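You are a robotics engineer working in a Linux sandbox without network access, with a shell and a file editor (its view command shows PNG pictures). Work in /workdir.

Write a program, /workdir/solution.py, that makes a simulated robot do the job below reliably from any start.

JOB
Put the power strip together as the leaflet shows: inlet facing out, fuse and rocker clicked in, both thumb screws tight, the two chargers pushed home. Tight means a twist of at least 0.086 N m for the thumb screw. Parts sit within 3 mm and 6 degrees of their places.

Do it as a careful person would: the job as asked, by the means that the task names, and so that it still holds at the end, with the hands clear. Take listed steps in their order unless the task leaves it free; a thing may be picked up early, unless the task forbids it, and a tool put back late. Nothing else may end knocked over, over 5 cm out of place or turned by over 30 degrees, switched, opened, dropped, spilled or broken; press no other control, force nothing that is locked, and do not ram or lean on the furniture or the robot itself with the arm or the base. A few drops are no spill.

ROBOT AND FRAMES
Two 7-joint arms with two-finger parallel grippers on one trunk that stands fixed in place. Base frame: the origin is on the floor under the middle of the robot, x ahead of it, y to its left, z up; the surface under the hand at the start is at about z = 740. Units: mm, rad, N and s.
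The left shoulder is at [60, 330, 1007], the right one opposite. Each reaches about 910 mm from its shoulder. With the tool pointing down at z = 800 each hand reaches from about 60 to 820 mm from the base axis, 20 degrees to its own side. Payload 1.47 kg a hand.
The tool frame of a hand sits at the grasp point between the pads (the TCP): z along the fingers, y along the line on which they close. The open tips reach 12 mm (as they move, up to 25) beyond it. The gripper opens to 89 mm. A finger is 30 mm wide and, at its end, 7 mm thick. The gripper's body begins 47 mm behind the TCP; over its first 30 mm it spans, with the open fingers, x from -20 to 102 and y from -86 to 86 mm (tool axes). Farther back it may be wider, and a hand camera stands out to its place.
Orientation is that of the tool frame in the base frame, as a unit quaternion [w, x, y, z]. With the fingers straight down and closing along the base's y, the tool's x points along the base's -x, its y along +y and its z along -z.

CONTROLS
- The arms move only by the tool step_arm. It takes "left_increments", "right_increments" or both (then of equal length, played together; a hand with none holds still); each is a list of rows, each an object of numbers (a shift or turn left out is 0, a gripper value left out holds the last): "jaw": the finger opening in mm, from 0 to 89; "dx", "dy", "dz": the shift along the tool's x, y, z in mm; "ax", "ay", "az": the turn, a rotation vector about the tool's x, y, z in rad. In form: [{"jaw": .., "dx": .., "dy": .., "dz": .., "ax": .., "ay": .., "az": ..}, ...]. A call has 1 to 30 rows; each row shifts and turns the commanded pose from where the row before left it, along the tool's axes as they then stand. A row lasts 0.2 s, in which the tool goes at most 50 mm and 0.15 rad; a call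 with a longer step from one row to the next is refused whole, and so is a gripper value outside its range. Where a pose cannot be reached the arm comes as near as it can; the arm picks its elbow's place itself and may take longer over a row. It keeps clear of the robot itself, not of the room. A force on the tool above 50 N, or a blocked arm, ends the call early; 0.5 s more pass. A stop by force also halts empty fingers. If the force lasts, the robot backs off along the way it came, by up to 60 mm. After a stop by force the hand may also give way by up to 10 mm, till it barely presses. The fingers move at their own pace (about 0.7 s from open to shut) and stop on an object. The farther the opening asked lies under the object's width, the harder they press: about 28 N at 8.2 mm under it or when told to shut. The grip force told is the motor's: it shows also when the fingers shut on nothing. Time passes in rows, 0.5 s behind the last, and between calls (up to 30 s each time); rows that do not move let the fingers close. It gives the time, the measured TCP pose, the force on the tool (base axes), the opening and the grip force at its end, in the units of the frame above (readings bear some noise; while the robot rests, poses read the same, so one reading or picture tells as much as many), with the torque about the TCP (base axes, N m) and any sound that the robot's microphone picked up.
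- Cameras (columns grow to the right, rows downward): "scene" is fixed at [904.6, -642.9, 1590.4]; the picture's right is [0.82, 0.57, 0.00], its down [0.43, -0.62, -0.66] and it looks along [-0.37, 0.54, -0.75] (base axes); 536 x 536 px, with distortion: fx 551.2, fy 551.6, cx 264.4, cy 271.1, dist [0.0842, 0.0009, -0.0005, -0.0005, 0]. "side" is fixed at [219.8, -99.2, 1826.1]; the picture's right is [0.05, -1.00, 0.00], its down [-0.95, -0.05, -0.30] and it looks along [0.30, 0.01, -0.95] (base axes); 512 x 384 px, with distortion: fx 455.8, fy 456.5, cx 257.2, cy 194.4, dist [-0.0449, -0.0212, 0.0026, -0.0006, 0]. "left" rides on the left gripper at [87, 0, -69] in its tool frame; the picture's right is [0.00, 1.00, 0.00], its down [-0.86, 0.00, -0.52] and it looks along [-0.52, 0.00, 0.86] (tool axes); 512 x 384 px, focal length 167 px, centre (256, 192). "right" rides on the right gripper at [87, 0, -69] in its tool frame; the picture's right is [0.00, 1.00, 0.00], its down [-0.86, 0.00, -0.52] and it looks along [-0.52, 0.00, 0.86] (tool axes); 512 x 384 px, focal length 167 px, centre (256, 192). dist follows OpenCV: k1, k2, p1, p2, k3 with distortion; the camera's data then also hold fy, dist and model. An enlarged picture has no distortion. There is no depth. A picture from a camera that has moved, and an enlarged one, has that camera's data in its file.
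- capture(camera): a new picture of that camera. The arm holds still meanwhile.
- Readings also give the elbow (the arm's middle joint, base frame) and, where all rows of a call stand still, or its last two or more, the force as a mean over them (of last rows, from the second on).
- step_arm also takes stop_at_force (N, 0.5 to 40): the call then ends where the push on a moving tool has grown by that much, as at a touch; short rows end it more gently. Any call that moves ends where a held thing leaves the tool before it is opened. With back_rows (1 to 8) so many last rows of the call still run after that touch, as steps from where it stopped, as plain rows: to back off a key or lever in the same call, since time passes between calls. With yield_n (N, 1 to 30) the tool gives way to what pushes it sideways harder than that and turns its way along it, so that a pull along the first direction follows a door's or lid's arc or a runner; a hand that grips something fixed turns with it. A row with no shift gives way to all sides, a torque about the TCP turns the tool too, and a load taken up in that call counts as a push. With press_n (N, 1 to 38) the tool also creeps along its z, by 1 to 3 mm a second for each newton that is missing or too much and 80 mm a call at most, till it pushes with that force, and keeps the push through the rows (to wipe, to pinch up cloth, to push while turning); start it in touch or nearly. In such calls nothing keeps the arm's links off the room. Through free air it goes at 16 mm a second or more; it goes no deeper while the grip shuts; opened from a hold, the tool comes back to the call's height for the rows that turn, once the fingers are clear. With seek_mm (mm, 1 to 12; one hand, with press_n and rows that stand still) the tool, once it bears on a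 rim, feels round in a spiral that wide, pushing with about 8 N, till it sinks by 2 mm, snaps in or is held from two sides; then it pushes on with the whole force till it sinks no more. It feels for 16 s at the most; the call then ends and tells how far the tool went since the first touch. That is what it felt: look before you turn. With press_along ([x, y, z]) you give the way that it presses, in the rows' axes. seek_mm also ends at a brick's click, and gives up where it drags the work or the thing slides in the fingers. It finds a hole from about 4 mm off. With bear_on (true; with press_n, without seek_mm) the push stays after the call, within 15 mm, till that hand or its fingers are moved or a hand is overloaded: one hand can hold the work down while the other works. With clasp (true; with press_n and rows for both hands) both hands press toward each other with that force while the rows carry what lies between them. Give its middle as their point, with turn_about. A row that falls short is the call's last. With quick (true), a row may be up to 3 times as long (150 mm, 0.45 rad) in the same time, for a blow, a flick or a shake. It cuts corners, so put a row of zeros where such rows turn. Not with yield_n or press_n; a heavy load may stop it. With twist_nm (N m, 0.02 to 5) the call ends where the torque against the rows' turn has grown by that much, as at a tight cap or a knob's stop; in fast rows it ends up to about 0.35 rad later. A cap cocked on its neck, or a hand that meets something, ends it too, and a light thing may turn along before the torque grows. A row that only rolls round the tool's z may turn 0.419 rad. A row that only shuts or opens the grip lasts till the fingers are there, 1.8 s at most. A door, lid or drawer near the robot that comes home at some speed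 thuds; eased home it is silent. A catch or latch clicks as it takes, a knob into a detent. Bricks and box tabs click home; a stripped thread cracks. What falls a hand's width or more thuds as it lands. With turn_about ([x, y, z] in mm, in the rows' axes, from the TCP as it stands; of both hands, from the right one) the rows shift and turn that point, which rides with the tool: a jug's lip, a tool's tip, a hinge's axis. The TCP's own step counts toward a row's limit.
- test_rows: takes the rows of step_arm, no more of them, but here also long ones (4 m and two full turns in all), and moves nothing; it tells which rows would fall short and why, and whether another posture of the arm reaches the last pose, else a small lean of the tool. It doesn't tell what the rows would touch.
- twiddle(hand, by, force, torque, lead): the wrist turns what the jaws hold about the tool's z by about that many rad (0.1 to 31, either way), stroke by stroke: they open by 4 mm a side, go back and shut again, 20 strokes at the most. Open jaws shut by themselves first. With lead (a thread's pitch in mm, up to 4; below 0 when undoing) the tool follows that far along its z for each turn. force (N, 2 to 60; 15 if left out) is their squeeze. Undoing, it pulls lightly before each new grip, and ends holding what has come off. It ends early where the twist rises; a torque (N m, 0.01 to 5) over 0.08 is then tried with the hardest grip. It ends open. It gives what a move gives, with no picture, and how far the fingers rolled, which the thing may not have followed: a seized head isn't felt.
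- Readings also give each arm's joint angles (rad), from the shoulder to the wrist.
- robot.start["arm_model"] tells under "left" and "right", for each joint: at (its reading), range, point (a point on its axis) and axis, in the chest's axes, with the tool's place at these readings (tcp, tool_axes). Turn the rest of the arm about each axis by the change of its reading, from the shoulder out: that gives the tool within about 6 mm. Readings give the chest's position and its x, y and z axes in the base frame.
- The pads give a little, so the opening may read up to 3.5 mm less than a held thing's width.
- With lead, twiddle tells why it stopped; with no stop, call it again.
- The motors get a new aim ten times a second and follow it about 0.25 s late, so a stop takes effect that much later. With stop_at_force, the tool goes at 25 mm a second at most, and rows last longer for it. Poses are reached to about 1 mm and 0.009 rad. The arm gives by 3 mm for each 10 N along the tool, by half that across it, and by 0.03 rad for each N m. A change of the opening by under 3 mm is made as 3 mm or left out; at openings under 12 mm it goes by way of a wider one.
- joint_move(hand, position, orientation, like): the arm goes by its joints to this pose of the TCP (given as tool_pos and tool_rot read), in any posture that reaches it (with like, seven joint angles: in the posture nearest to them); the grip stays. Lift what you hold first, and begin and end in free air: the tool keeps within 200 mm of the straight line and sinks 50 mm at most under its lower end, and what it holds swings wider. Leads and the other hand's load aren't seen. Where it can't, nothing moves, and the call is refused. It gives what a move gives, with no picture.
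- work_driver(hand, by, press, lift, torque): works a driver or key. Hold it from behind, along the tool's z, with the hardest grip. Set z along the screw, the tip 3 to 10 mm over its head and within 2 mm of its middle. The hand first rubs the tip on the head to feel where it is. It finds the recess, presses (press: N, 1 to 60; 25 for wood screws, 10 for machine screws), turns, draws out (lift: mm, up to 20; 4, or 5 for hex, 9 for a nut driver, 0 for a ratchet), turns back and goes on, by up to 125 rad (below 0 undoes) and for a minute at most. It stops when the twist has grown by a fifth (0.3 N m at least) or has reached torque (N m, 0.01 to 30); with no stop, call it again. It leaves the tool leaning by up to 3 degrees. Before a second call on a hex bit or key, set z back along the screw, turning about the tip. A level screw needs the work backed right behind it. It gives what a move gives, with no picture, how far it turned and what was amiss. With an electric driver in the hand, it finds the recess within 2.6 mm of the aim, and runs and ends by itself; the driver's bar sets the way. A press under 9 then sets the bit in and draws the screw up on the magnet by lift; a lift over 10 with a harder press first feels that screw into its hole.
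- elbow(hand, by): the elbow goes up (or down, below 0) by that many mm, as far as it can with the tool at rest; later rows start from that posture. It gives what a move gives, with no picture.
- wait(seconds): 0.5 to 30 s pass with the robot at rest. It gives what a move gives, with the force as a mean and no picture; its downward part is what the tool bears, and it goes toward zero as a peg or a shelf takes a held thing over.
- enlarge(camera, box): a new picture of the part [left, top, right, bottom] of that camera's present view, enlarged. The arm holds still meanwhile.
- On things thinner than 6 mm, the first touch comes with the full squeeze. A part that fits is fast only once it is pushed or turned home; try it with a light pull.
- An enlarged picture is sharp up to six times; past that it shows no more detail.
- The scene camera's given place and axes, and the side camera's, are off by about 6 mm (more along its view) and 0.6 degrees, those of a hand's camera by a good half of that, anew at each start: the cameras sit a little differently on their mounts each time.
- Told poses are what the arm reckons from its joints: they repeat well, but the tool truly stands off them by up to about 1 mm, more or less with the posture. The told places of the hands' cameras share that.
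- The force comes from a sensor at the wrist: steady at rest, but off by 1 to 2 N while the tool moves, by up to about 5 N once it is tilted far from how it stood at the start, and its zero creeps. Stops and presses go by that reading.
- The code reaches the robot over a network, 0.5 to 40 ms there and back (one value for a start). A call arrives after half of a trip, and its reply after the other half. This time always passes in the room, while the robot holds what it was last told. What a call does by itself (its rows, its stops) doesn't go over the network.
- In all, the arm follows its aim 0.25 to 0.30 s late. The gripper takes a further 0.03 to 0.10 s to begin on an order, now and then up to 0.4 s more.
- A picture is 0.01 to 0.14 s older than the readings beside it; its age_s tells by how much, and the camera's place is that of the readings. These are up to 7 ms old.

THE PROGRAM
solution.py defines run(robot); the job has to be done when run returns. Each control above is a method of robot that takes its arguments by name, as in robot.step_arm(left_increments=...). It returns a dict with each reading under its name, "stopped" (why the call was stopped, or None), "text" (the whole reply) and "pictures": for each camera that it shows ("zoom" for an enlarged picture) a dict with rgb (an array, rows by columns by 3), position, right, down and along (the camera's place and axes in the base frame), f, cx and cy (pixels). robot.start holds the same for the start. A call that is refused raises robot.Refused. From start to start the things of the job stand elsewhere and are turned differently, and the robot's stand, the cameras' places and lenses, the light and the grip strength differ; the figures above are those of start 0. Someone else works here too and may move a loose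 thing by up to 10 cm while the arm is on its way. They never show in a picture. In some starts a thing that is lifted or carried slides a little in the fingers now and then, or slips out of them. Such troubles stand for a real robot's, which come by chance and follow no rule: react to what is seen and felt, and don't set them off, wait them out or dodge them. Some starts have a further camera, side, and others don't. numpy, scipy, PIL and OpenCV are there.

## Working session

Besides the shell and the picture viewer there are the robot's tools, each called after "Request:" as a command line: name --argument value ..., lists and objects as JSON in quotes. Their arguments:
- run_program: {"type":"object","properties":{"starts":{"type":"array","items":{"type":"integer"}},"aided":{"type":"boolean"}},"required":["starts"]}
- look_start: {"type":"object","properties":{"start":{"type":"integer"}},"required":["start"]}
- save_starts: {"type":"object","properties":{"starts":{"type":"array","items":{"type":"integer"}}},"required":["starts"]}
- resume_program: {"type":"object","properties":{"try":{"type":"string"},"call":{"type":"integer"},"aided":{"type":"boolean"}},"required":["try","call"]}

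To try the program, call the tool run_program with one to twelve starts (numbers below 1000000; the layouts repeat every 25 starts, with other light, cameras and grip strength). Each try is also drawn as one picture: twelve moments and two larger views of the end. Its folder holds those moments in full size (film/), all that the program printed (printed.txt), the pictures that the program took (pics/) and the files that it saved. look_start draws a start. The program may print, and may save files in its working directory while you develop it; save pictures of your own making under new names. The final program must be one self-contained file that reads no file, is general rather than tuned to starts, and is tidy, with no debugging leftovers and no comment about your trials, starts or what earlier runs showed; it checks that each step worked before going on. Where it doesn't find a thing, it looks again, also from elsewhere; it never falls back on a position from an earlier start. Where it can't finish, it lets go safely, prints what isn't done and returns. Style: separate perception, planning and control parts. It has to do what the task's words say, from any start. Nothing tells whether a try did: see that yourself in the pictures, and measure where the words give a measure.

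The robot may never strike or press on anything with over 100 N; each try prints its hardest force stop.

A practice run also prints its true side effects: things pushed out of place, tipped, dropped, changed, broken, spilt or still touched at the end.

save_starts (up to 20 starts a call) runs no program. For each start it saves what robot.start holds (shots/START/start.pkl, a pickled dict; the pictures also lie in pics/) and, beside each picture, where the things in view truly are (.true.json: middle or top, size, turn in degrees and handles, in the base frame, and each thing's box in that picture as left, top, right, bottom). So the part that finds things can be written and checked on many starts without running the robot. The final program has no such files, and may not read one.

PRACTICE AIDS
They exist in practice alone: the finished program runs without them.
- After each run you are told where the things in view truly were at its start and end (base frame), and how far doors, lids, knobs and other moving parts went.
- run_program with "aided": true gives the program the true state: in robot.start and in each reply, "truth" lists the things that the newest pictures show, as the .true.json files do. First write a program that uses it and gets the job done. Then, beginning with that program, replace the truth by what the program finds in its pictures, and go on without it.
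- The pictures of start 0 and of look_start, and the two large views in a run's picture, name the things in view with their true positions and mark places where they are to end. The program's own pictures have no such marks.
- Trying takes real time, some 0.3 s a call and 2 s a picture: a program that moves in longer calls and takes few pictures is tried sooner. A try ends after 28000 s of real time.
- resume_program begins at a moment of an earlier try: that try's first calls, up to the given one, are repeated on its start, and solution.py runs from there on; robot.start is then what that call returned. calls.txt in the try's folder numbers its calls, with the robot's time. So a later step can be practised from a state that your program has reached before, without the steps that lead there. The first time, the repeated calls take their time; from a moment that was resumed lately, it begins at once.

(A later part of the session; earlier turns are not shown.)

```bash
cd /workdir && ls && wc -l src/*.py && cat src/50_reach.py && cat mk.py
```

```text
d1
d2
dev
exp
mk.py
mont.py
old
pics
runs
shots
solution.py
src
start0
summ.py
summ.txt
v
   113 src/00_head.py
   157 src/10_shape.py
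   152 src/20_parts.py
    22 src/25_seats.py
   375 src/30_vision.py
   328 src/40_scene.py
   105 src/45_gauge.py
   160 src/50_reach.py
   232 src/60_plan.py
   122 src/70_arm.py
   300 src/80_work.py
   201 src/90_job.py
  2267 total
# ======================================================================================================================
# Planning
# ======================================================================================================================

SHOULDERS = {"left": np.array([60.0, 330, 1007]), "right": np.array([60.0, -330, 1007])}
JOINT_SIGNS = {"left": np.array([-1, 1, -1, 1, -1, 1, -1]), "right": np.ones(7)}
JOINTS_LOW = np.array([-3.05, -2.02, -3.05, -0.05, -3.05, -1.66, -3.05])
JOINTS_HIGH = np.array([3.05, 2.06, 3.05, 3.16, 3.05, 3.1, 3.05])
UPPER_ARM, FOREARM, WRIST_TO_TCP = np.array([[52.5, 0, 293], [-77.5, 0, 342.5], [-76, 0, 246.8]])
STRAIGHT_ELBOW = 0.3998
FINGERS_DOWN = turn(np.pi * X)
PARKED = {hand: frame(turn(side * 20 * DEG * Z) @ FINGERS_DOWN, (290, side * 470, 1020))
          for hand, side in zip(HANDS, (1, -1))}
UNDERSIDE = np.vstack([-Z, *(turn(a * Z) @ unit(X - dip * Z) for dip in (0, 1) for a in spread(0, 2 * np.pi, 0.8))])


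def turns(axis, angles):
    """The rotation matrices for many angles about one axis."""
    skew, angles = np.cross(np.eye(3), axis), angles[:, None, None]
    return np.eye(3) + np.sin(angles) * skew + (1 - np.cos(angles)) * (skew @ skew)


def arm_at(hand, joints):
    """For each row of joint angles: the tool's pose, and points on the underside of the arm."""
    q = (joints * JOINT_SIGNS[hand]).T
    upper = turns(Z, q[0]) @ turns(Y, q[1]) @ turns(Z, q[2])
    fore = upper @ turns(Y, q[3])
    last = fore @ turns(Z, q[4]) @ turns(Y, q[5])
    elbow = SHOULDERS[hand] + upper @ UPPER_ARM
    wrist = elbow + fore @ FOREARM
    tools = np.tile(np.eye(4), (len(joints), 1, 1))
    tools[:, :3, :3], tools[:, :3, 3] = last @ turns(Z, q[6] + np.pi), wrist + last @ WRIST_TO_TCP
    balls = ((elbow, 90), (wrist - 170 * fore[..., 2], 65), (wrist, 80), (tools[:, :3, 3] - 240 * last[..., 2], 50))
    return tools, np.hstack([centre[:, None] + radius * UNDERSIDE for centre, radius in balls])


def postures(hand, tool):
    """Joint angles that give the tool this pose, one set for each roll of the wrist, and how awkward each is."""
    roll, branch = np.tile(np.linspace(-2.85, 2.85, 229), 2), np.repeat([1, -1], 229)
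    last = tool[:3, :3] @ turns(Z, -roll - np.pi)
    reach = tool[:3, 3] - last @ WRIST_TO_TCP - SHOULDERS[hand]
    upper_length, fore_length, out = length(UPPER_ARM), length(FOREARM), unit(reach)
    stretch = (dot(reach, reach) - upper_length ** 2 - fore_length ** 2) / (2 * upper_length * fore_length)
    bend = np.arccos(np.clip(stretch, -1, 1)) + STRAIGHT_ELBOW
    slant = np.arctan2(*(UPPER_ARM + turns(Y, bend) @ FOREARM).T[::2])
    across = last[..., 1] - dot(last[..., 1], out)[:, None] * out
    cosine = -dot(last[..., 1], out) / np.tan(bend - slant) / length(across)
    sine = branch * np.sqrt(np.maximum(1 - cosine ** 2, 0))
    inward = unit(cosine[:, None] * across + sine[:, None] * np.cross(out, across))
    upper = np.stack([inward, np.cross(out, inward), out], -1) @ turns(Y, -slant)
    wrist = (upper @ turns(Y, bend)).swapaxes(1, 2) @ last
    side = np.where(upper[:, 2, 0] < 0, 1, -1)
    joints = JOINT_SIGNS[hand] * np.c_[
        np.arctan2(side * upper[:, 1, 2], side * upper[:, 0, 2]), side * np.arccos(np.clip(upper[:, 2, 2], -1, 1)),
        np.arctan2(side * upper[:, 2, 1], -side * upper[:, 2, 0]), bend, np.arctan2(-wrist[:, 0, 1], wrist[:, 1, 1]),
        np.arctan2(-wrist[:, 2, 0], wrist[:, 2, 2]), roll]
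    level = unit(np.cross(Z, out))
    swivel = np.arctan2(dot(inward, level), -dot(inward, np.cross(out, level)))
    awkward = (0.5 * swivel ** 2 + 0.08 * joints[:, 4] ** 2 + 0.02 * roll ** 2 + 4 * np.maximum(stretch - 0.85, 0)
               + 1.5 * np.maximum(0.4 - np.abs(joints[:, 5]), 0) ** 2 + (joints[:, 5] < 0.15))
    possible = (within(stretch, -0.75, 0.985) & (np.abs(cosine) < 1) & (np.abs(swivel) < 1.3)
                & within(joints, JOINTS_LOW + 0.15, JOINTS_HIGH - 0.15).all(1))
    return joints[possible], awkward[possible]


def clear_of_other_arm(hand, points):
    """Whether the points (second last axis) keep away from the parked arm, as seen from above."""
    other = HANDS[1 - HANDS.index(hand)]
    along_arm = np.linspace(SHOULDERS[other], PARKED[other][:3, 3], 3)
    return length((points[..., None, :] - along_arm)[..., :2]).min((-1, -2)) > 205


class Room:
    """What the arm, the hand and a held part have to keep clear of."""
    CELL, CELLS, CORNER = 5, (300, 480), np.array([-200, -1200])

    def __init__(self, scene, without=()):
        self.scene, self._near = scene, {}
        self.points = np.vstack([np.empty((0, 3)), *(thing.points for thing in scene.things if thing not in without)])
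        self.places = self.CORNER + self.CELL * np.stack(np.indices(self.CELLS), -1)
        tops = np.full(self.CELLS, TABLE, np.float32)
        np.maximum.at(tops, self.cells(self.points), self.points[:, 2])
        bare = (tops == TABLE) & within(self.places, scene.table_low, scene.table_high).all(2)
        self.elbow_room = self.CELL * cv2.distanceTransform(np.uint8(bare), cv2.DIST_L2, 5)
        tops[~within(self.places[..., 1], min(scene.table_low[1], -600), max(scene.table_high[1], 600))] = 2000
        self.heights = cv2.dilate(tops, cv2.getStructuringElement(cv2.MORPH_ELLIPSE, (7, 7)))

    def cells(self, points):
        index = np.clip(np.int32(np.rint((points[..., :2] - self.CORNER) / self.CELL)), 0, np.array(self.CELLS) - 1)
        return index[..., 0], index[..., 1]

    def headroom(self, points):
        """The least height of the points (second last axis) over what is under or close beside them."""
        return (points[..., 2] - self.heights[self.cells(points)]).min(-1)

    def gap(self, tool, shut, opened, most=6):
        """The distance, if under most, between the hand and the nearest thing. The fingertips are tried first."""
        hand, to_hand = hand_shape(round(shut), round(opened)), inverse(tool @ FINGER_AXES)
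        tips = tuple(carry(tool, 20 * Z).round(-1))
        if tips not in self._near:
            self._near[tips] = self.points[length(self.points - tips) < 35][::3]
        return hand.gap_to(carry(to_hand, self._near[tips]), 1) and hand.gap_to(carry(to_hand, self.points), most)

    def misgivings(self, tools):
        """A cost for poses of the tool like those at which something has gone wrong."""
        return sum(2.5 * np.exp(-(((tools - failed) * (2.2, 2.2, 2.2, 0.03)) ** 2).sum((-1, -2)))
                   for failed in self.scene.setbacks)

    def posture(self, hand, tool, like=None):
        """The best joint angles for a pose, or the nearest to given ones, and their cost; none and inf if none do."""
        joints, costs = postures(hand, tool)
        costs = costs if like is None else 0.2 * costs + length(joints - like) ** 2
        for index in np.split(costs.argsort(), [1]) if len(joints) else ():
            undersides = arm_at(hand, joints[index])[1]
            clear = index[(self.headroom(undersides) > 15) & clear_of_other_arm(hand, undersides)]
            if len(clear):
                return joints[clear[0]], costs[clear[0]]
        return None, np.inf

    def working_posture(self, hand, tool):
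        """The same for a pose that the tool has to come down to."""
        joints, cost = self.posture(hand, tool)
        return (joints, cost) if cost < np.inf and len(postures(hand, shifted(tool, 70 * Z))[0]) else (None, np.inf)

    def rise_needed(self, tool, load):
        """How far the tool has to go up before it and its load (points in its axes) can be moved about."""
        return max(25 - self.headroom(carry(tool, load)), 0)

    def passable(self, hand, start, end, load):
        tools, undersides = arm_at(hand, np.linspace(start, end, 3 + int(30 * np.abs(end - start).max())))
        heights = self.headroom(np.array([carry(tool, load) for tool in tools]))
        return self.headroom(undersides)[1:].min() > 5 and heights.min() > min(12, heights[0] - 3, heights[-1] - 3)

    def way(self, hand, start, end, load):
        """Postures to pass through, up to the end: as low a way as is free, drawn in toward the robot if need be."""
        ends = list(zip(arm_at(hand, np.array([start, end]))[0], (start, end)))
        for inward, up in ((0, 0), (0, 40), (60, 30), (0, 90), (140, 70), (60, 160), (240, 130), (160, 260)):
            first, second = (self.posture(hand, shifted(tool, up * Z + np.clip(pull, -inward, inward)), joints)[0]
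                             for tool, joints in ends
                             for pull in [np.clip(tool[:3, 3], (330, -300, 0), (330, 300, np.inf)) - tool[:3, 3]])
            for vias in ([first], [second], [first, second]) if up else ([],):
                stations = [start, *vias, end]
                if all(via is not None for via in vias) and all(
                        self.passable(hand, a, b, load) for a, b in itertools.pairwise(stations)):
                    return stations[1:]
        return None


def viewpoint(room, hand, point, distance, yaw, slant):
    """A pose of the tool that has its camera look down on a point at a slant, or as nearly so as the arm reaches."""
    rotation = turn(yaw * Z) @ FINGERS_DOWN @ turn((10 * DEG - slant / 2) * Y)
    eye = point + distance * turn(yaw * Z) @ turn(slant * Y) @ Z
    upright = frame(rotation, eye - rotation @ CAMERA_IN_TOOL[:3, 3])
    for lean in np.arange(0, 50, 7) * DEG:
        tool = swung(upright, lean * unit(np.cross(Z, SHOULDERS[hand] - point)), point)
        if not room.rise_needed(tool, hand_outline(0, WIDEST)) and room.posture(hand, tool)[1] < 1:
            return tool
    return None


#!/usr/bin/env python3
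# mk.py final | mk.py dev [exp.py] [state.pkl]
import sys,glob,base64,zlib
s=''.join(open(f).read().rstrip('\n')+'\n\n\n' for f in sorted(glob.glob('/workdir/src/*.py'))).rstrip('\n')+'\n'
if sys.argv[1]=='dev':
    s+=open('/workdir/dev/hook.py').read()
    for a in sys.argv[2:]:
        s+=open(a).read() if a.endswith('.py') else f'\nSTATE={base64.b64encode(zlib.compress(open(a,"rb").read()))!r}\n'
open('/workdir/solution.py','w').write(s);compile(s,'solution.py','exec')
```

```bash
cd /workdir && cat src/60_plan.py
```

```text
LEAST_PLAY = 5
STOP_COST = 1.5
PAD_HALF_WIDTH, PAD_INSET = 15, 1.5


@dataclass
class Grip:
    """The tool's pose in a part's axes, the part's width between the pads, and how poor the hold is."""
    tool: np.ndarray
    width: float
    cost: float

    def opening(self, play=LEAST_PLAY):
        return max(self.width + play, 12)


def grips_on_pinch(kind, pinch, axis):
    """Grips on two opposite faces: from all round, shallow and deep, and with the pads' middles or their sides."""
    middle, half = (pinch.low + pinch.high) / 2, (pinch.high - pinch.low) / 2
    across, width = np.eye(3)[axis], 2 * half[axis]
    face = np.array(list(itertools.product(*([0] if i == axis else spread(-half[i], half[i], 1) for i in range(3)))))
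    hand = hand_shape(round(width) + 2, round(width) + LEAST_PLAY)
    approaches = [*turns(across, np.arange(24) * 15 * DEG) @ np.roll(across, 1),
                  *(-up for up in kind.rests if up @ across == 0 and np.abs(up).max() < 1)]
    for ahead, flip in itertools.product(approaches, (1,) if kind.symmetry == ROUND and axis < 2 else (1, -1)):
        axes = np.array([np.cross(flip * across, ahead), flip * across, ahead]).T
        sideways, _, deep = (face @ axes).T
        for reach, slide in itertools.product((3, 5, 7, 9, 12, 15, 18, 22, 26), (0, 6, -6, 11, -11, 14, -14)):
            tip = deep.min() + reach
            inset = np.minimum(PAD_HALF_WIDTH - np.abs(sideways - slide), tip - PAD_INSET - deep)
            touched = face[inset > 0]
            tool = frame(axes, middle + axes @ (slide, 0, tip - fingertip(width)))
            if len(touched) > 3 and hand.gap_to(carry(inverse(tool @ FINGER_AXES), kind.shape.points), 1) > 0.3:
                lever = length(np.cross(touched.mean(0) + middle, across))
                cost = (2.5 + 0.1 * lever) / length(touched.std(0)) + 2 / inset.max() + 0.025 * abs(slide)
                yield Grip(tool, width, cost)


class Grips:
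    """Grips, with their tool poses, their costs and the corners of their hands as arrays."""

    def __init__(self, grips):
        self.each = grips
        self.tools, self.costs = np.array([grip.tool for grip in grips]), np.float32([grip.cost for grip in grips])
        self.outlines = np.array([carry(grip.tool, hand_outline(grip.width, grip.opening())) for grip in grips])


@lru_cache(maxsize=None)
def grips_of(kind):
    return Grips([replace(grip, cost=grip.cost + drawback) for pinch, axis, drawback in kind.pinches
                  for grip in grips_on_pinch(kind, pinch, axis) if grip.cost < 4])


@dataclass
class Hold:
    """A part's pose and the posture of the arm that holds it there."""
    part: np.ndarray
    joints: np.ndarray


@dataclass
class Transfer:
    """One carry of a part: which hand takes it how, where from and where to, and the cost of its whole route."""
    hand: str
    grip: Grip
    source: Hold
    target: Hold
    cost: float
    final: bool


class Placement:
    """A part at a pose, and what it costs either hand to hold it there by each grip.

    The costs begin as estimates and are worked out in full only for the grips that come into question."""
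    ALLOWANCE = 0.4

    def __init__(self, room, kind, pose, grips, in_seat=False):
        self.room, self.grips, self.joints = room, grips, {}
        twins = pose @ kind.twins
        self.twins = twins[(np.abs(twins[:, 2, :3] @ grips.tools[:, :3, 1].T) < 0.55).any(1)]
        tools = self.twins[:, None] @ grips.tools
        lean, cant = np.arccos(np.clip(-tools[..., 2, 2], -1, 1)), np.abs(tools[..., 2, 1])
        height = (grips.outlines @ self.twins[:, 2, :3].T).min(1).T + pose[2, 3] - TABLE
        fit = (height > 0.1) & (lean < 92 * DEG) & (cant < 0.55) & (in_seat * grips.costs < MAKESHIFT)
        costs = np.where(fit, grips.costs / 2, np.inf) + room.misgivings(tools)
        costs += (1.0 if in_seat else 0.6) * lean ** 2 + 3 * cant + 0.6 / np.clip(height, 1, 4)
        flanges = tools[..., :3, 3] - WRIST_TO_TCP[2] * tools[..., :3, 2]
        self.costs = self.ALLOWANCE + np.float32([
            costs + np.interp(length(flanges - SHOULDERS[hand]), (660, 725), (0, 0.3), right=np.inf) for hand in HANDS])
        self.lowest = self.costs.min(1, initial=np.inf)

    def work_out(self, hand, twin, index):
        grip = self.grips.each[index]
        tool = self.twins[twin] @ grip.tool
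        gap, joints, cost = self.room.gap(tool, grip.width, grip.opening()), None, np.inf
        if gap > 0.2:
            joints, cost = self.room.working_posture(HANDS[hand], tool)
        else:
            self.costs[:, twin, index] = np.inf
        self.joints[hand, twin, index] = joints
        self.costs[hand, twin, index] += cost + closeness(gap) - self.ALLOWANCE
        self.lowest[:, index] = self.costs[:, :, index].min(1)

    def hold(self, hand, index):
        """The cheapest way for a hand to hold the part by a grip, or None if its cost had to be worked out first."""
        key = hand, self.costs[hand, :, index].argmin(), index
        return Hold(self.twins[key[1]], self.joints[key]) if key in self.joints else self.work_out(*key)


def closeness(gap):
    """The cost of passing things so closely."""
    return 2.5 / (gap + 0.3) - 0.39


def cheapest_route(source, stops, targets, limit):
    """The first carry of the cheapest route to one of the targets, by way of any of the stops."""
    nodes = [source, *targets, *stops]
    lowest = np.array([node.lowest.ravel() for node in nodes])
    links = np.array([(row + lowest).min(1) for row in lowest], float)
    while targets:
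        costs, before = dijkstra(links + STOP_COST, indices=0, return_predecessors=True)
        route = [1 + costs[1:1 + len(targets)].argmin()]
        if costs[route[0]] - STOP_COST >= limit:
            break
        while route[0]:
            route.insert(0, before[route[0]])
        keys = [(node, *divmod((lowest[a] + lowest[b]).argmin(), len(source.grips.each)))
                for a, b in itertools.pairwise(route) for node in (a, b)]
        changed = next((node for node, hand, index in [keys[-1], *keys] if not nodes[node].hold(hand, index)), None)
        if changed is None:
            _, hand, index = keys[0]
            return Transfer(HANDS[hand], source.grips.each[index], source.hold(hand, index),
                            nodes[route[1]].hold(hand, index), costs[route[-1]] - STOP_COST, len(route) == 2)
        lowest[changed] = nodes[changed].lowest.ravel()
        links[changed] = links[:, changed] = (lowest[changed] + lowest).min(1)
    return None


def bare_spots(room, outline, drawbacks=None):
    """Places on the table for the middle of an outline, the best first: with room around it, and close to it."""
    places, middle = room.places[::4, ::4][room.elbow_room[::4, ::4] > 25], outline.mean(0)[:2]
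    space = np.minimum(room.elbow_room[room.cells(places[:, None] + outline[:, :2] - middle)].min(1), 55)
    costs = drawbacks(places) if drawbacks else 0.1 * length(places - middle)
    costs = costs + sum(30 * (length(places - tool[:2, 3]) < 50) for tool in room.scene.setbacks)
    return places[np.argsort(costs - space + 1e3 * (space < 15))]


def table_stops(room, kind, near, grips):
    """Free places to put a part down, in each way that it can lie: close to a point, and where both hands reach."""
    def reaches(places):
        return np.array([length(places - SHOULDERS[hand][:2]) for hand in HANDS])

    wishes = (lambda places: 0.1 * np.abs(reaches(places).min(0) - 480) + 0.03 * length(places - near[:2]),
              lambda places: 0.15 * np.maximum(reaches(places).max(0), 560))
    stops = []
    for up, yaw in itertools.product(kind.rests + kind.unsteady, np.arange(12) * 30 * DEG):
        if abs(up[2]) < 1 or yaw < 1.99 * np.pi / kind.symmetry:
            rotation = turn(yaw * Z) @ turn(aligning(up, Z))
            outline = kind.shape.points[some_of(len(kind.shape.points), 80)] @ rotation.T
            for place in {tuple(bare_spots(room, outline, wish)[0] - outline.mean(0)[:2]) for wish in wishes}:
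                stops.append(Placement(room, kind, resting(kind, rotation, place, TABLE), grips))
    return stops


def plan_transfer(scene, thing, goal=None):
    """The next carry that brings a part toward a goal pose or, if there is none, out of the way."""
    room, kind, grips = Room(scene, [thing]), thing.kind, grips_of(thing.kind)
    source = Placement(room, kind, thing.pose, grips)
    if goal is None:
        aside = cheapest_route(source, [], table_stops(room, kind, thing.position, grips), 40)
        return aside and replace(aside, final=False)
    targets = [Placement(room, kind, goal, grips, in_seat=True)]
    direct = cheapest_route(source, [], targets, 9)
    if direct and direct.cost < 5:
        return direct
    stops = table_stops(room, kind, thing.position, grips)
    return cheapest_route(source, stops, targets, direct.cost if direct else 40) or direct


def best_hold(placements, hand, limit):
    """The best hold at one of these placements for a hand that has its part already, and so only one grip."""
    key = HANDS.index(hand), 0
    while (best := min(placements, key=lambda placement: placement.lowest[key])).lowest[key] < limit:
        if hold := best.hold(*key):
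            return hold
    return None


def revise_transfer(scene, held, transfer, goal):
    """The carry as it can still be made if the part has come to sit otherwise in the fingers, or None."""
    room, kind, grip = Room(scene, [held.thing]), held.thing.kind, replace(transfer.grip, tool=inverse(held.pose))
    tips = corners_of(box(16, grip.width / 2, around(fingertip(grip.width), 1), ""))
    if length(carry(grip.tool, tips) - carry(transfer.grip.tool, tips)).max() < 2:
        return transfer
    grips = Grips([replace(grip, cost=0)])
    for pose, limit in ((goal, 9 if transfer.final else 3), (transfer.target.part, 9)):
        if pose is not None and (hold := best_hold([Placement(room, kind, pose, grips)], transfer.hand, limit)):
            return replace(transfer, grip=grip, target=hold, final=pose is goal)
    hold = best_hold(table_stops(room, kind, held.thing.position, grips), transfer.hand, 9)
    return hold and replace(transfer, grip=grip, target=hold, final=False)


def plan_fetch(scene, things, goal):
    """The thing to take next and its carry: the handiest of these things, or one in their way, or one to topple."""
    gaps = {other: min(other.distance_to(thing.position) for thing in things)
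            for other in scene.things if other.loose and other not in things}
    neighbours = sorted((other for other in gaps if gaps[other] < 65), key=gaps.get)
    upturned = [thing for thing in things if thing.kind.unsteady and thing.pose[2, 2] < -0.5]
    for candidates, aim in [(things, goal), *(([other], None) for other in upturned + neighbours[:2])]:
        plans = [(thing, transfer) for thing in candidates if (transfer := plan_transfer(scene, thing, aim))]
        if plans:
            return min(plans, key=lambda plan: plan[1].cost)
    return None, None


def plan_touch(room, busy_hand, spot, opening, most_lean, yaws=12):
    """The hand, the tool's pose and the posture for bringing the fingertips down on a spot.

    The fingers close along the spot's y, or one of so many directions spread evenly from there."""
    options, point = [], spot[:3, 3]
    for hand, lean, yaw in itertools.product(HANDS, np.arange(0, most_lean + 0.01, 5 * DEG), np.arange(yaws) / yaws):
        rotation = turn((2 * np.pi * yaw + heading(spot[:3, 0])) * Z) @ FINGERS_DOWN
        axis = unit(np.cross(Z, SHOULDERS[hand] - point))
        rotation = turn(lean * max([*rotation.T, *-rotation.T], key=axis.dot)) @ rotation
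        tips = hand_outline(opening, opening) @ rotation.T
        tool = frame(rotation, point - tips[tips[:, 2] < tips[:, 2].min() + 0.5].mean(0))
        joints, cost = room.working_posture(hand, tool)
        cost += 4 * lean + 20 * abs(rotation[2, 0]) + 0.3 * (hand != busy_hand) + room.misgivings(tool)
        if cost < np.inf:
            options.append((cost + closeness(room.gap(tool, opening, opening)), hand, tool, joints))
    return min(options, key=lambda option: option[0])[1:] if options else None
```

```bash
cd /workdir && cat src/70_arm.py src/80_work.py
```

```text
# ======================================================================================================================
# Control
# ======================================================================================================================

BRISK, WARY, GENTLE = 30, 5, 1.2    # mm a row
RIM = 1.8, 9                        # a part that bears so much too high is on the rim of its seat


class Trouble(Exception):
    """A step didn't go as it should."""


class Refusal(Trouble):
    """The robot won't make a move."""


def poses_between(start, goal, stride):
    step = offset(goal, start)
    count = int(max(length(step[:3]) / stride, length(step[3:]) / 0.1)) + 1
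    return [nudged(start, step * (k + 1) / count) for k in range(count)]


class Arm:
    """An arm's readings and its plain moves."""

    def __init__(self, robot, hand):
        self.robot, self.hand = robot, hand
        self.camera = Camera(robot, self)
        self._read(robot.start)
        self.aim = self.pose
        self.gripped_width = 0.0
        self.heard_click = False

    def _read(self, reply):
        rotation = Rotation.from_quat(np.roll(reply[f"{self.hand}_tool_rot"], -1)).as_matrix()
        self.pose = frame(rotation, reply[f"{self.hand}_tool_pos"])
        self.joints = np.array(reply[f"{self.hand}_joint angles"])
        self.force = np.array(reply[f"{self.hand}_contact_force"])
        self.opening = max(reply[f"{self.hand}_grip_width"], 0)

    def _call(self, control, **arguments):
        try:
            reply = control(**arguments)
        except self.robot.Refused as refusal:
            raise Refusal(f"a move was refused: {refusal}") from None
        self._read(reply)
        self.heard_click |= bool(re.search(r"heard:.*(snap|click)", reply["text"]))
        if reply["stopped"] or "out of reach" in reply["text"]:
            self.aim = self.pose
        if self.opening < max(self.gripped_width - 5, 0.5 * self.gripped_width):
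            self.gripped_width = 0.0
            raise Trouble("the part slipped from the fingers")
        return reply

    def follow(self, poses, jaw=None, **options):
        """Moves through the poses, a row for each. Tells whether it was stopped, which only options allow for."""
        for first in range(0, len(poses), 30):
            rows = []
            for pose in poses[first:first + 30]:
                step, self.aim = offset(inverse(self.aim) @ pose, np.eye(4)), pose
                rows.append(dict(zip(("dx", "dy", "dz", "ax", "ay", "az"), step.tolist())))
            if jaw is not None:
                rows[0]["jaw"] = float(min(jaw, WIDEST))
            reply = self._call(self.robot.step_arm, **{f"{self.hand}_increments": rows}, **options)
            if reply["stopped"] and options:
                return True
            if reply["stopped"] or ("out of reach" in reply["text"] and length((pose - self.pose)[:3, 3]) > 2):
                raise Trouble(f"a move fell short: {reply['stopped'] or 'out of reach'}")
        return False

    def move(self, goal, stride=BRISK):
        self.follow(poses_between(self.aim, goal, stride))

    def feel(self, goal, stride=GENTLE, force=3.5):
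        """Moves toward a pose till it touches something. Tells whether it did."""
        return self.follow(poses_between(self.aim, goal, stride), stop_at_force=force)

    def move_warily(self, goal):
        if self.feel(goal, WARY, 5):
            raise Trouble("the hand met something on its way down")

    def press(self, force):
        """Pushes down. A loaded arm strains outward, so it aims inward, and gives way to any sideways force left."""
        way = unit(0.25 * unit((SHOULDERS[self.hand] - self.aim[:3, 3]) * (X + Y)) - Z)
        relieved = shifted(self.aim, np.clip(0.2 * self.force, -2, 2) * (X + Y))
        self.follow([relieved] * 3, press_n=force, press_along=(way @ self.aim[:3, :3]).tolist())
        self.aim = self.pose

    def seek(self):
        """Feels round for the hole whose rim the held part bears on."""
        self.follow([self.aim] * 2, press_n=8, seek_mm=3, press_along=(-self.aim[2, :3]).tolist())
        self.aim = self.pose

    def set_jaw(self, opening):
        self.gripped_width = 0.0
        if abs(opening - self.opening) > 1:
            self.follow([self.aim] * int(2 + abs(opening - self.opening) / 25), jaw=opening)

    def swing(self, start, end):
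        """Goes from posture to posture, in pieces so short that the robot takes them and the tool hardly swerves."""
        tools = arm_at(self.hand, np.linspace(start, end, 9))[0]
        places, orientation = tools[:, :3, 3], np.roll(Rotation.from_matrix(tools[-1, :3, :3]).as_quat(), 1)
        if (length(places - np.linspace(places[0], places[-1], 9)).max() < 120
                and places[:, 2].min() > places[[0, -1], 2].min() - 30):
            with suppress(Refusal):
                reply = self._call(self.robot.joint_move, hand=self.hand, position=places[-1].tolist(),
                                   orientation=orientation.tolist(), like=end.tolist())
                if reply["stopped"]:
                    raise Trouble(f"the arm was stopped on its way: {reply['stopped']}")
                self.aim = tools[-1]
                return
        if np.abs(end - start).max() < 0.2:
            self.move(tools[-1])
        else:
            self.swing(start, (start + end) / 2)
            self.swing((start + end) / 2, end)

    def twiddle(self, angle, lead, torque):
        """Turns what is between the fingers. Tells whether the twist rose to the torque."""
        reply = self._call(self.robot.twiddle, hand=self.hand, by=angle, force=15, torque=torque, lead=lead)
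        self.aim = self.pose
        return "torque asked" in (reply["stopped"] or "")
FAR_VIEWS = (340, 130), (350, 0, -350)
CLOSE_VIEWS = (90, 240, 390), (480, 240, 0, -240, -480)


class Body:
    """Gets about and looks about, with one hand at a time while the other waits aside."""

    def __init__(self, robot):
        self.scene = Scene()
        self.arms = {hand: Arm(robot, hand) for hand in HANDS}
        self.arm = self.arms["right"]
        self.held = None
        self.intent = None          # the pose of the tool that is being worked toward

    def room(self):
        return Room(self.scene, [self.held and self.held.thing])

    def load(self):
        """Points of the hand and of what it holds, in the tool's axes."""
        hand = hand_outline(self.arm.opening, self.arm.opening)
        if not self.held:
            return hand
        points = self.held.thing.kind.shape.points
        return np.vstack([hand, carry(self.held.pose, points[some_of(len(points), 200)])])

    def travel(self, tool, like=None):
        """Goes to a pose in free air; first up, if there is no free way from where the hand is."""
        room = self.room()
        joints = room.posture(self.arm.hand, tool, like)[0]
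        for _ in range(0 if joints is None else 3):
            if way := room.way(self.arm.hand, self.arm.joints, joints, self.load()):
                for start, end in itertools.pairwise([self.arm.joints, *way]):
                    self.arm.swing(start, end)
                return
            self.withdraw(40)
        raise Trouble("no free way was found for the arm")

    def hover_over(self, tool, like):
        self.intent = tool
        self.travel(shifted(tool, max(self.room().rise_needed(tool, self.load()), 30 if self.held else 50) * Z), like)

    def withdraw(self, least=0):
        """Goes straight up, slowly at first, till the hand and its load are clear, or as far as the arm reaches."""
        start, rise = self.arm.aim, min(max(self.room().rise_needed(self.arm.pose, self.load()), least), 150)
        heights = np.r_[np.arange(WARY, min(rise, 16), WARY), np.arange(30, rise, 15), rise]
        poses = [shifted(start, height * Z) for height in heights]
        self.arm.follow([pose for pose in poses if pose is poses[0] or len(postures(self.arm.hand, pose)[0])])

    def leave(self):
        self.withdraw(45)
        self.arm.set_jaw(WIDEST)

    def park(self):
        self.travel(PARKED[self.arm.hand])

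    def use(self, hand):
        if hand != self.arm.hand:
            self.park()
            self.arm = self.arms[hand]

    def prepare(self):
        """Learns the colours, the table and the cameras' places on the hands."""
        for arm in self.arms.values():
            arm.camera.learn_colours(arm.camera.picture((256, 192), 1))
            self.scene.learn_table(arm.camera.picture((256, 192), 1))
            for opening in (WIDEST, 60, 36, 16):
                arm.set_jaw(opening)
                arm.camera.study_fingers()
            arm.set_jaw(WIDEST)
        self.use("left")

    def look_at(self, point, distance, yaw=0, slant=0):
        """Brings a camera over a point, the busy hand's if that can do it. Tells whether it got there."""
        for hand in sorted(HANDS, key=lambda hand: length(point - SHOULDERS[hand]) + 60 * (hand != self.arm.hand)):
            tool = viewpoint(self.room(), hand, point, distance, yaw, slant)
            if tool is not None:
                with suppress(Trouble):
                    self.use(hand)
                    self.travel(tool)
                    return True
        return False

    def study(self, thing):
        """Goes round a thing to measure it from several sides."""
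        corners, thing.disturbed = carry(thing.pose, thing.kind.shape.corners), False
        pictures = [self.scene.close_up(self.arm.camera, corners, 35, [thing]) for yaw in (110, 0, -110)
                    if self.look_at(thing.position, 200, yaw * DEG, 28 * DEG)]
        if len(pictures) > 1:
            self.scene.study(pictures, thing)

    def look_over(self, point, distance, yaw=0):
        """Scans the table around a point, and studies what has been disturbed."""
        if self.look_at(point * (X + Y) + TABLE * Z, distance, yaw):
            self.scene.scan(self.arm.camera)
        for thing in [thing for thing in self.scene.things if thing.loose and thing.disturbed]:
            self.study(thing)

    def outlooks(self, aheads, asides):
        """Points spread over the table, from its left to its right."""
        origin = np.array([self.scene.table_low[0], (self.scene.table_low[1] + self.scene.table_high[1]) / 2, TABLE])
        return [origin + (ahead, aside, 0) for aside in asides for ahead in aheads]

    def survey(self):
        for point in self.outlooks(*FAR_VIEWS):
            self.look_over(point, 370)

    def look_for_lost(self):
        """Looks from several sides at where things were lost from sight."""
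        for kind, place in list(self.scene.last_places.items()):
            for distance, yaw in ((330, 0), (260, 90), (260, -90)):
                if kind in self.scene.missing():
                    self.look_over(place, distance, yaw * DEG)

    def find(self, kind):
        """Looks for a missing thing all over the table, then closer and from other sides."""
        near = self.scene.last_places.get(kind, self.arm.pose[:3, 3])
        for grid, distance, yaw in ((FAR_VIEWS, 370, 0), (CLOSE_VIEWS, 260, 70)):
            for k, point in enumerate(sorted(self.outlooks(*grid), key=lambda point: length(point - near))):
                if kind in self.scene.missing():
                    self.look_over(point, distance, (-1) ** k * yaw * DEG)
        if kind in self.scene.missing():
            raise Trouble(f"the {kind.name} wasn't found")


class Handler(Body):
    """Picks parts up, puts them down and sets them into their seats."""

    def locate(self, seat, margin=60):
        return locate_seat(self.scene, self.arm.camera, seat, self.held, margin)

    def check_held(self):
        if not measure_held(self.arm.camera, self.held):
            raise Trouble(f"the {self.held.thing.kind.name} isn't made out between the fingers")

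    def approach(self, things, goal):
        """Plans a carry and comes to hover over its thing, till what is seen from there bears the plan out."""
        for _ in range(3):
            thing, transfer = plan_fetch(self.scene, things, goal)
            if not transfer:
                self.scene.forget(min(things, key=lambda thing: thing.score))
                raise Trouble(f"no grip on the {things[0].kind.name} was found")
            grip, twin = transfer.grip, inverse(thing.pose) @ transfer.source.part
            tool = transfer.source.part @ grip.tool
            gap = Room(self.scene, [thing]).gap(tool, grip.width, grip.opening())
            self.use(transfer.hand)
            self.hover_over(tool, transfer.source.joints)
            if not self.look_again(thing):
                self.look_over(thing.position, 240, heading(tool[:3, 0]) + 90 * DEG)
                if not {thing, *things} <= set(self.scene.things):
                    self.intent = None
                    raise Trouble("a part isn't where it was")
                self.use(transfer.hand)
                self.hover_over(tool, transfer.source.joints)
                self.look_again(thing)
            transfer.source.part = thing.pose @ twin
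            change, tool = offset(transfer.source.part @ grip.tool, tool), transfer.source.part @ grip.tool
            if (length(change[:3]) < 15 and length(change[3:]) < 8 * DEG
                    and Room(self.scene, [thing]).gap(tool, grip.width, grip.opening()) > min(0.7 * gap, 2)):
                return thing, transfer
        raise Trouble("what is seen doesn't bear any plan out")

    def look_again(self, thing):
        """Measures a thing and its neighbours anew. Tells whether it shows well and none of them has gone."""
        sights = {other: self.scene.follow(self.arm.camera, other) for other in self.scene.things
                  if other.loose and other.distance_to(thing.position) < 100}
        thing.disturbed = sights[thing] == "gone" or (thing.score < GOOD and not thing.studied)
        return sights[thing] == "seen" and not thing.disturbed and "gone" not in sights.values()

    def pick(self, thing, transfer):
        arm, grip, room = self.arm, transfer.grip, Room(self.scene, [thing])
        tool = transfer.source.part @ grip.tool
        opening = next((grip.opening(play) for play in (14, 11, 8)
                        if room.gap(tool, grip.width, grip.opening(play)) > 2.5), grip.opening())
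        tips = carry(tool, hand_outline(grip.width, opening))
        height = (tips[:, 2] - self.scene.ground(tips)).min()
        thing.disturbed, thing.studied = True, False
        arm.set_jaw(opening)
        along_pads = Z - tool[2, 1] * tool[:3, 1]
        arm.move(shifted(tool, along_pads * (arm.aim - tool)[2, 3] / along_pads[2]))
        arm.move_warily(shifted(tool, max(3 - height, 0) * Z))
        if height < 3:
            touched = arm.feel(shifted(tool, -(height + 4) * Z), GENTLE / 2, 3)
            rise = max(height - 0.8, 0) + fingertip(grip.width) - fingertip(opening)
            arm.move(shifted(arm.aim, rise * Z) if touched else tool)
        arm.set_jaw(0)
        if not within(arm.opening - grip.width, max(-4.5, -0.6 * grip.width), 3):
            width = arm.opening
            arm.set_jaw(opening)
            raise Trouble(f"the fingers shut to {width:.1f} mm, not on the {thing.kind.name}")
        self.held, arm.gripped_width = Held(thing, inverse(grip.tool)), min(arm.opening, grip.width)
        self.withdraw(30)
        self.check_held()

    def carry_over(self, transfer, goal):
        """Brings the held part over where it is to go, and chooses that anew whenever it has slid in the fingers."""
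        reached = None
        for _ in range(4):
            transfer = revise_transfer(self.scene, self.held, transfer, goal)
            if not transfer:
                break
            if transfer is reached:
                return transfer
            self.hover_over(transfer.target.part @ inverse(self.held.pose), transfer.target.joints)
            self.check_held()
            reached = transfer
        raise Trouble(f"the {self.held.thing.kind.name} can't be set down as it sits in the fingers")

    def let_go(self, play):
        thing, thing.pose, self.held = self.held.thing, self.arm.pose @ self.held.pose, None
        self.arm.set_jaw(max(self.arm.opening + play, 12))
        self.leave()

    def height_over(self, part):
        return (self.arm.pose @ self.held.pose - part)[2, 3]

    def lower(self, part, way_in=()):
        """Lowers the held part, by way of any offsets from a pose, till it bears on something or is under that."""
        bottom = shifted(self.arm.aim, -self.height_over(part) * Z)
        for shift in (*way_in, -3.5 * Z):
            if self.arm.feel(shifted(bottom, shift)):
                break

    def put_down(self, part):
        thing = self.held.thing
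        self.arm.move_warily(shifted(part, 7 * Z) @ inverse(self.held.pose))
        self.lower(part)
        self.let_go(10)
        thing.pose = resting(thing.kind, nearest_rest(thing.kind, part[:3, :3]), thing.position, TABLE)
        thing.disturbed = False

    def line_up(self, seat, twin):
        """Brings the held part just over its seat, as measured from close by. Gives the pose to let it go in."""
        for _ in range(2):
            part = shifted(self.locate(seat), seat.standoff * Z) @ twin
            entry = max(5 - self.room().headroom(carry(part, seat.kind.shape.points)), 7)
            self.arm.move_warily(shifted(part, entry * Z) @ inverse(self.held.pose))
            before = self.held.pose
            self.check_held()
            if length(carry(self.held.pose - before, seat.kind.shape.corners)).max() < 1:
                break
        return part

    def insert(self, seat, twin):
        """Sets the held part into its seat, feeling for that if it lands on the rim."""
        for _ in range(3):
            part = self.line_up(seat, twin)
            self.lower(part, [part[:3, :3] @ shift for shift in seat.way_in])
            if within(self.height_over(part), *RIM):
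                self.arm.seek()
            if self.height_over(part) < min(RIM):
                return self.let_go(LEAST_PLAY)
            self.withdraw(15)
            self.check_held()
            self.hover_over(part @ inverse(self.held.pose), self.arm.joints)
        raise Trouble(f"the {seat.kind.name} doesn't go into its seat")

    def bring(self, things, seat=None):
        """Takes one of the things to a seat, by way of the table as often as need be, or else out of the way."""
        for _ in range(6):
            goal = seat and shifted(expected_pose(self.scene, seat), seat.standoff * Z)
            thing, transfer = self.approach(things, goal)
            self.pick(thing, transfer)
            transfer = self.carry_over(transfer, goal)
            if transfer.final:
                self.insert(seat, inverse(goal) @ transfer.target.part)
                return thing
            self.put_down(transfer.target.part)
            if thing in things and not seat:
                return thing
            things = [thing] if thing in things else things
        raise Trouble(f"the {things[0].kind.name} doesn't come to lie as planned")

    def free_hand(self):
        """After trouble: goes clear, and lays what the fingers may still hold on a bare piece of the table."""
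        arm, held = self.arm, self.held
        arm.gripped_width = 0.0
        if held:
            held.thing.pose = arm.pose @ held.pose
            self.scene.forget(held.thing)
            with suppress(Trouble):
                self.withdraw(30)
                if arm.opening > 1.5:
                    self.lay_aside()
            self.held = None
        with suppress(Trouble):
            if held and arm.opening > 1.5:
                arm.set_jaw(arm.opening + 12)
            self.leave()

    def lay_aside(self):
        """Feels its way down to the table, on the nearest bare spot that the hand can get to as it is turned."""
        arm, room, load = self.arm, self.room(), self.load()
        part = carry(arm.aim @ self.held.pose, self.held.thing.kind.shape.corners)
        for spot in bare_spots(room, part)[:90:2]:
            tool = shifted(arm.aim, np.r_[spot - part.mean(0)[:2], TABLE - carry(arm.aim, load)[:, 2].min()])
            if room.working_posture(arm.hand, tool)[0] is not None:
                self.hover_over(shifted(tool, 20 * Z), arm.joints)
                break
        arm.feel(shifted(arm.aim, (TABLE - arm.aim[2, 3]) * Z), 2 * GENTLE)
        self.scene.last_places[self.held.thing.kind] = arm.pose[:3, 3]
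```

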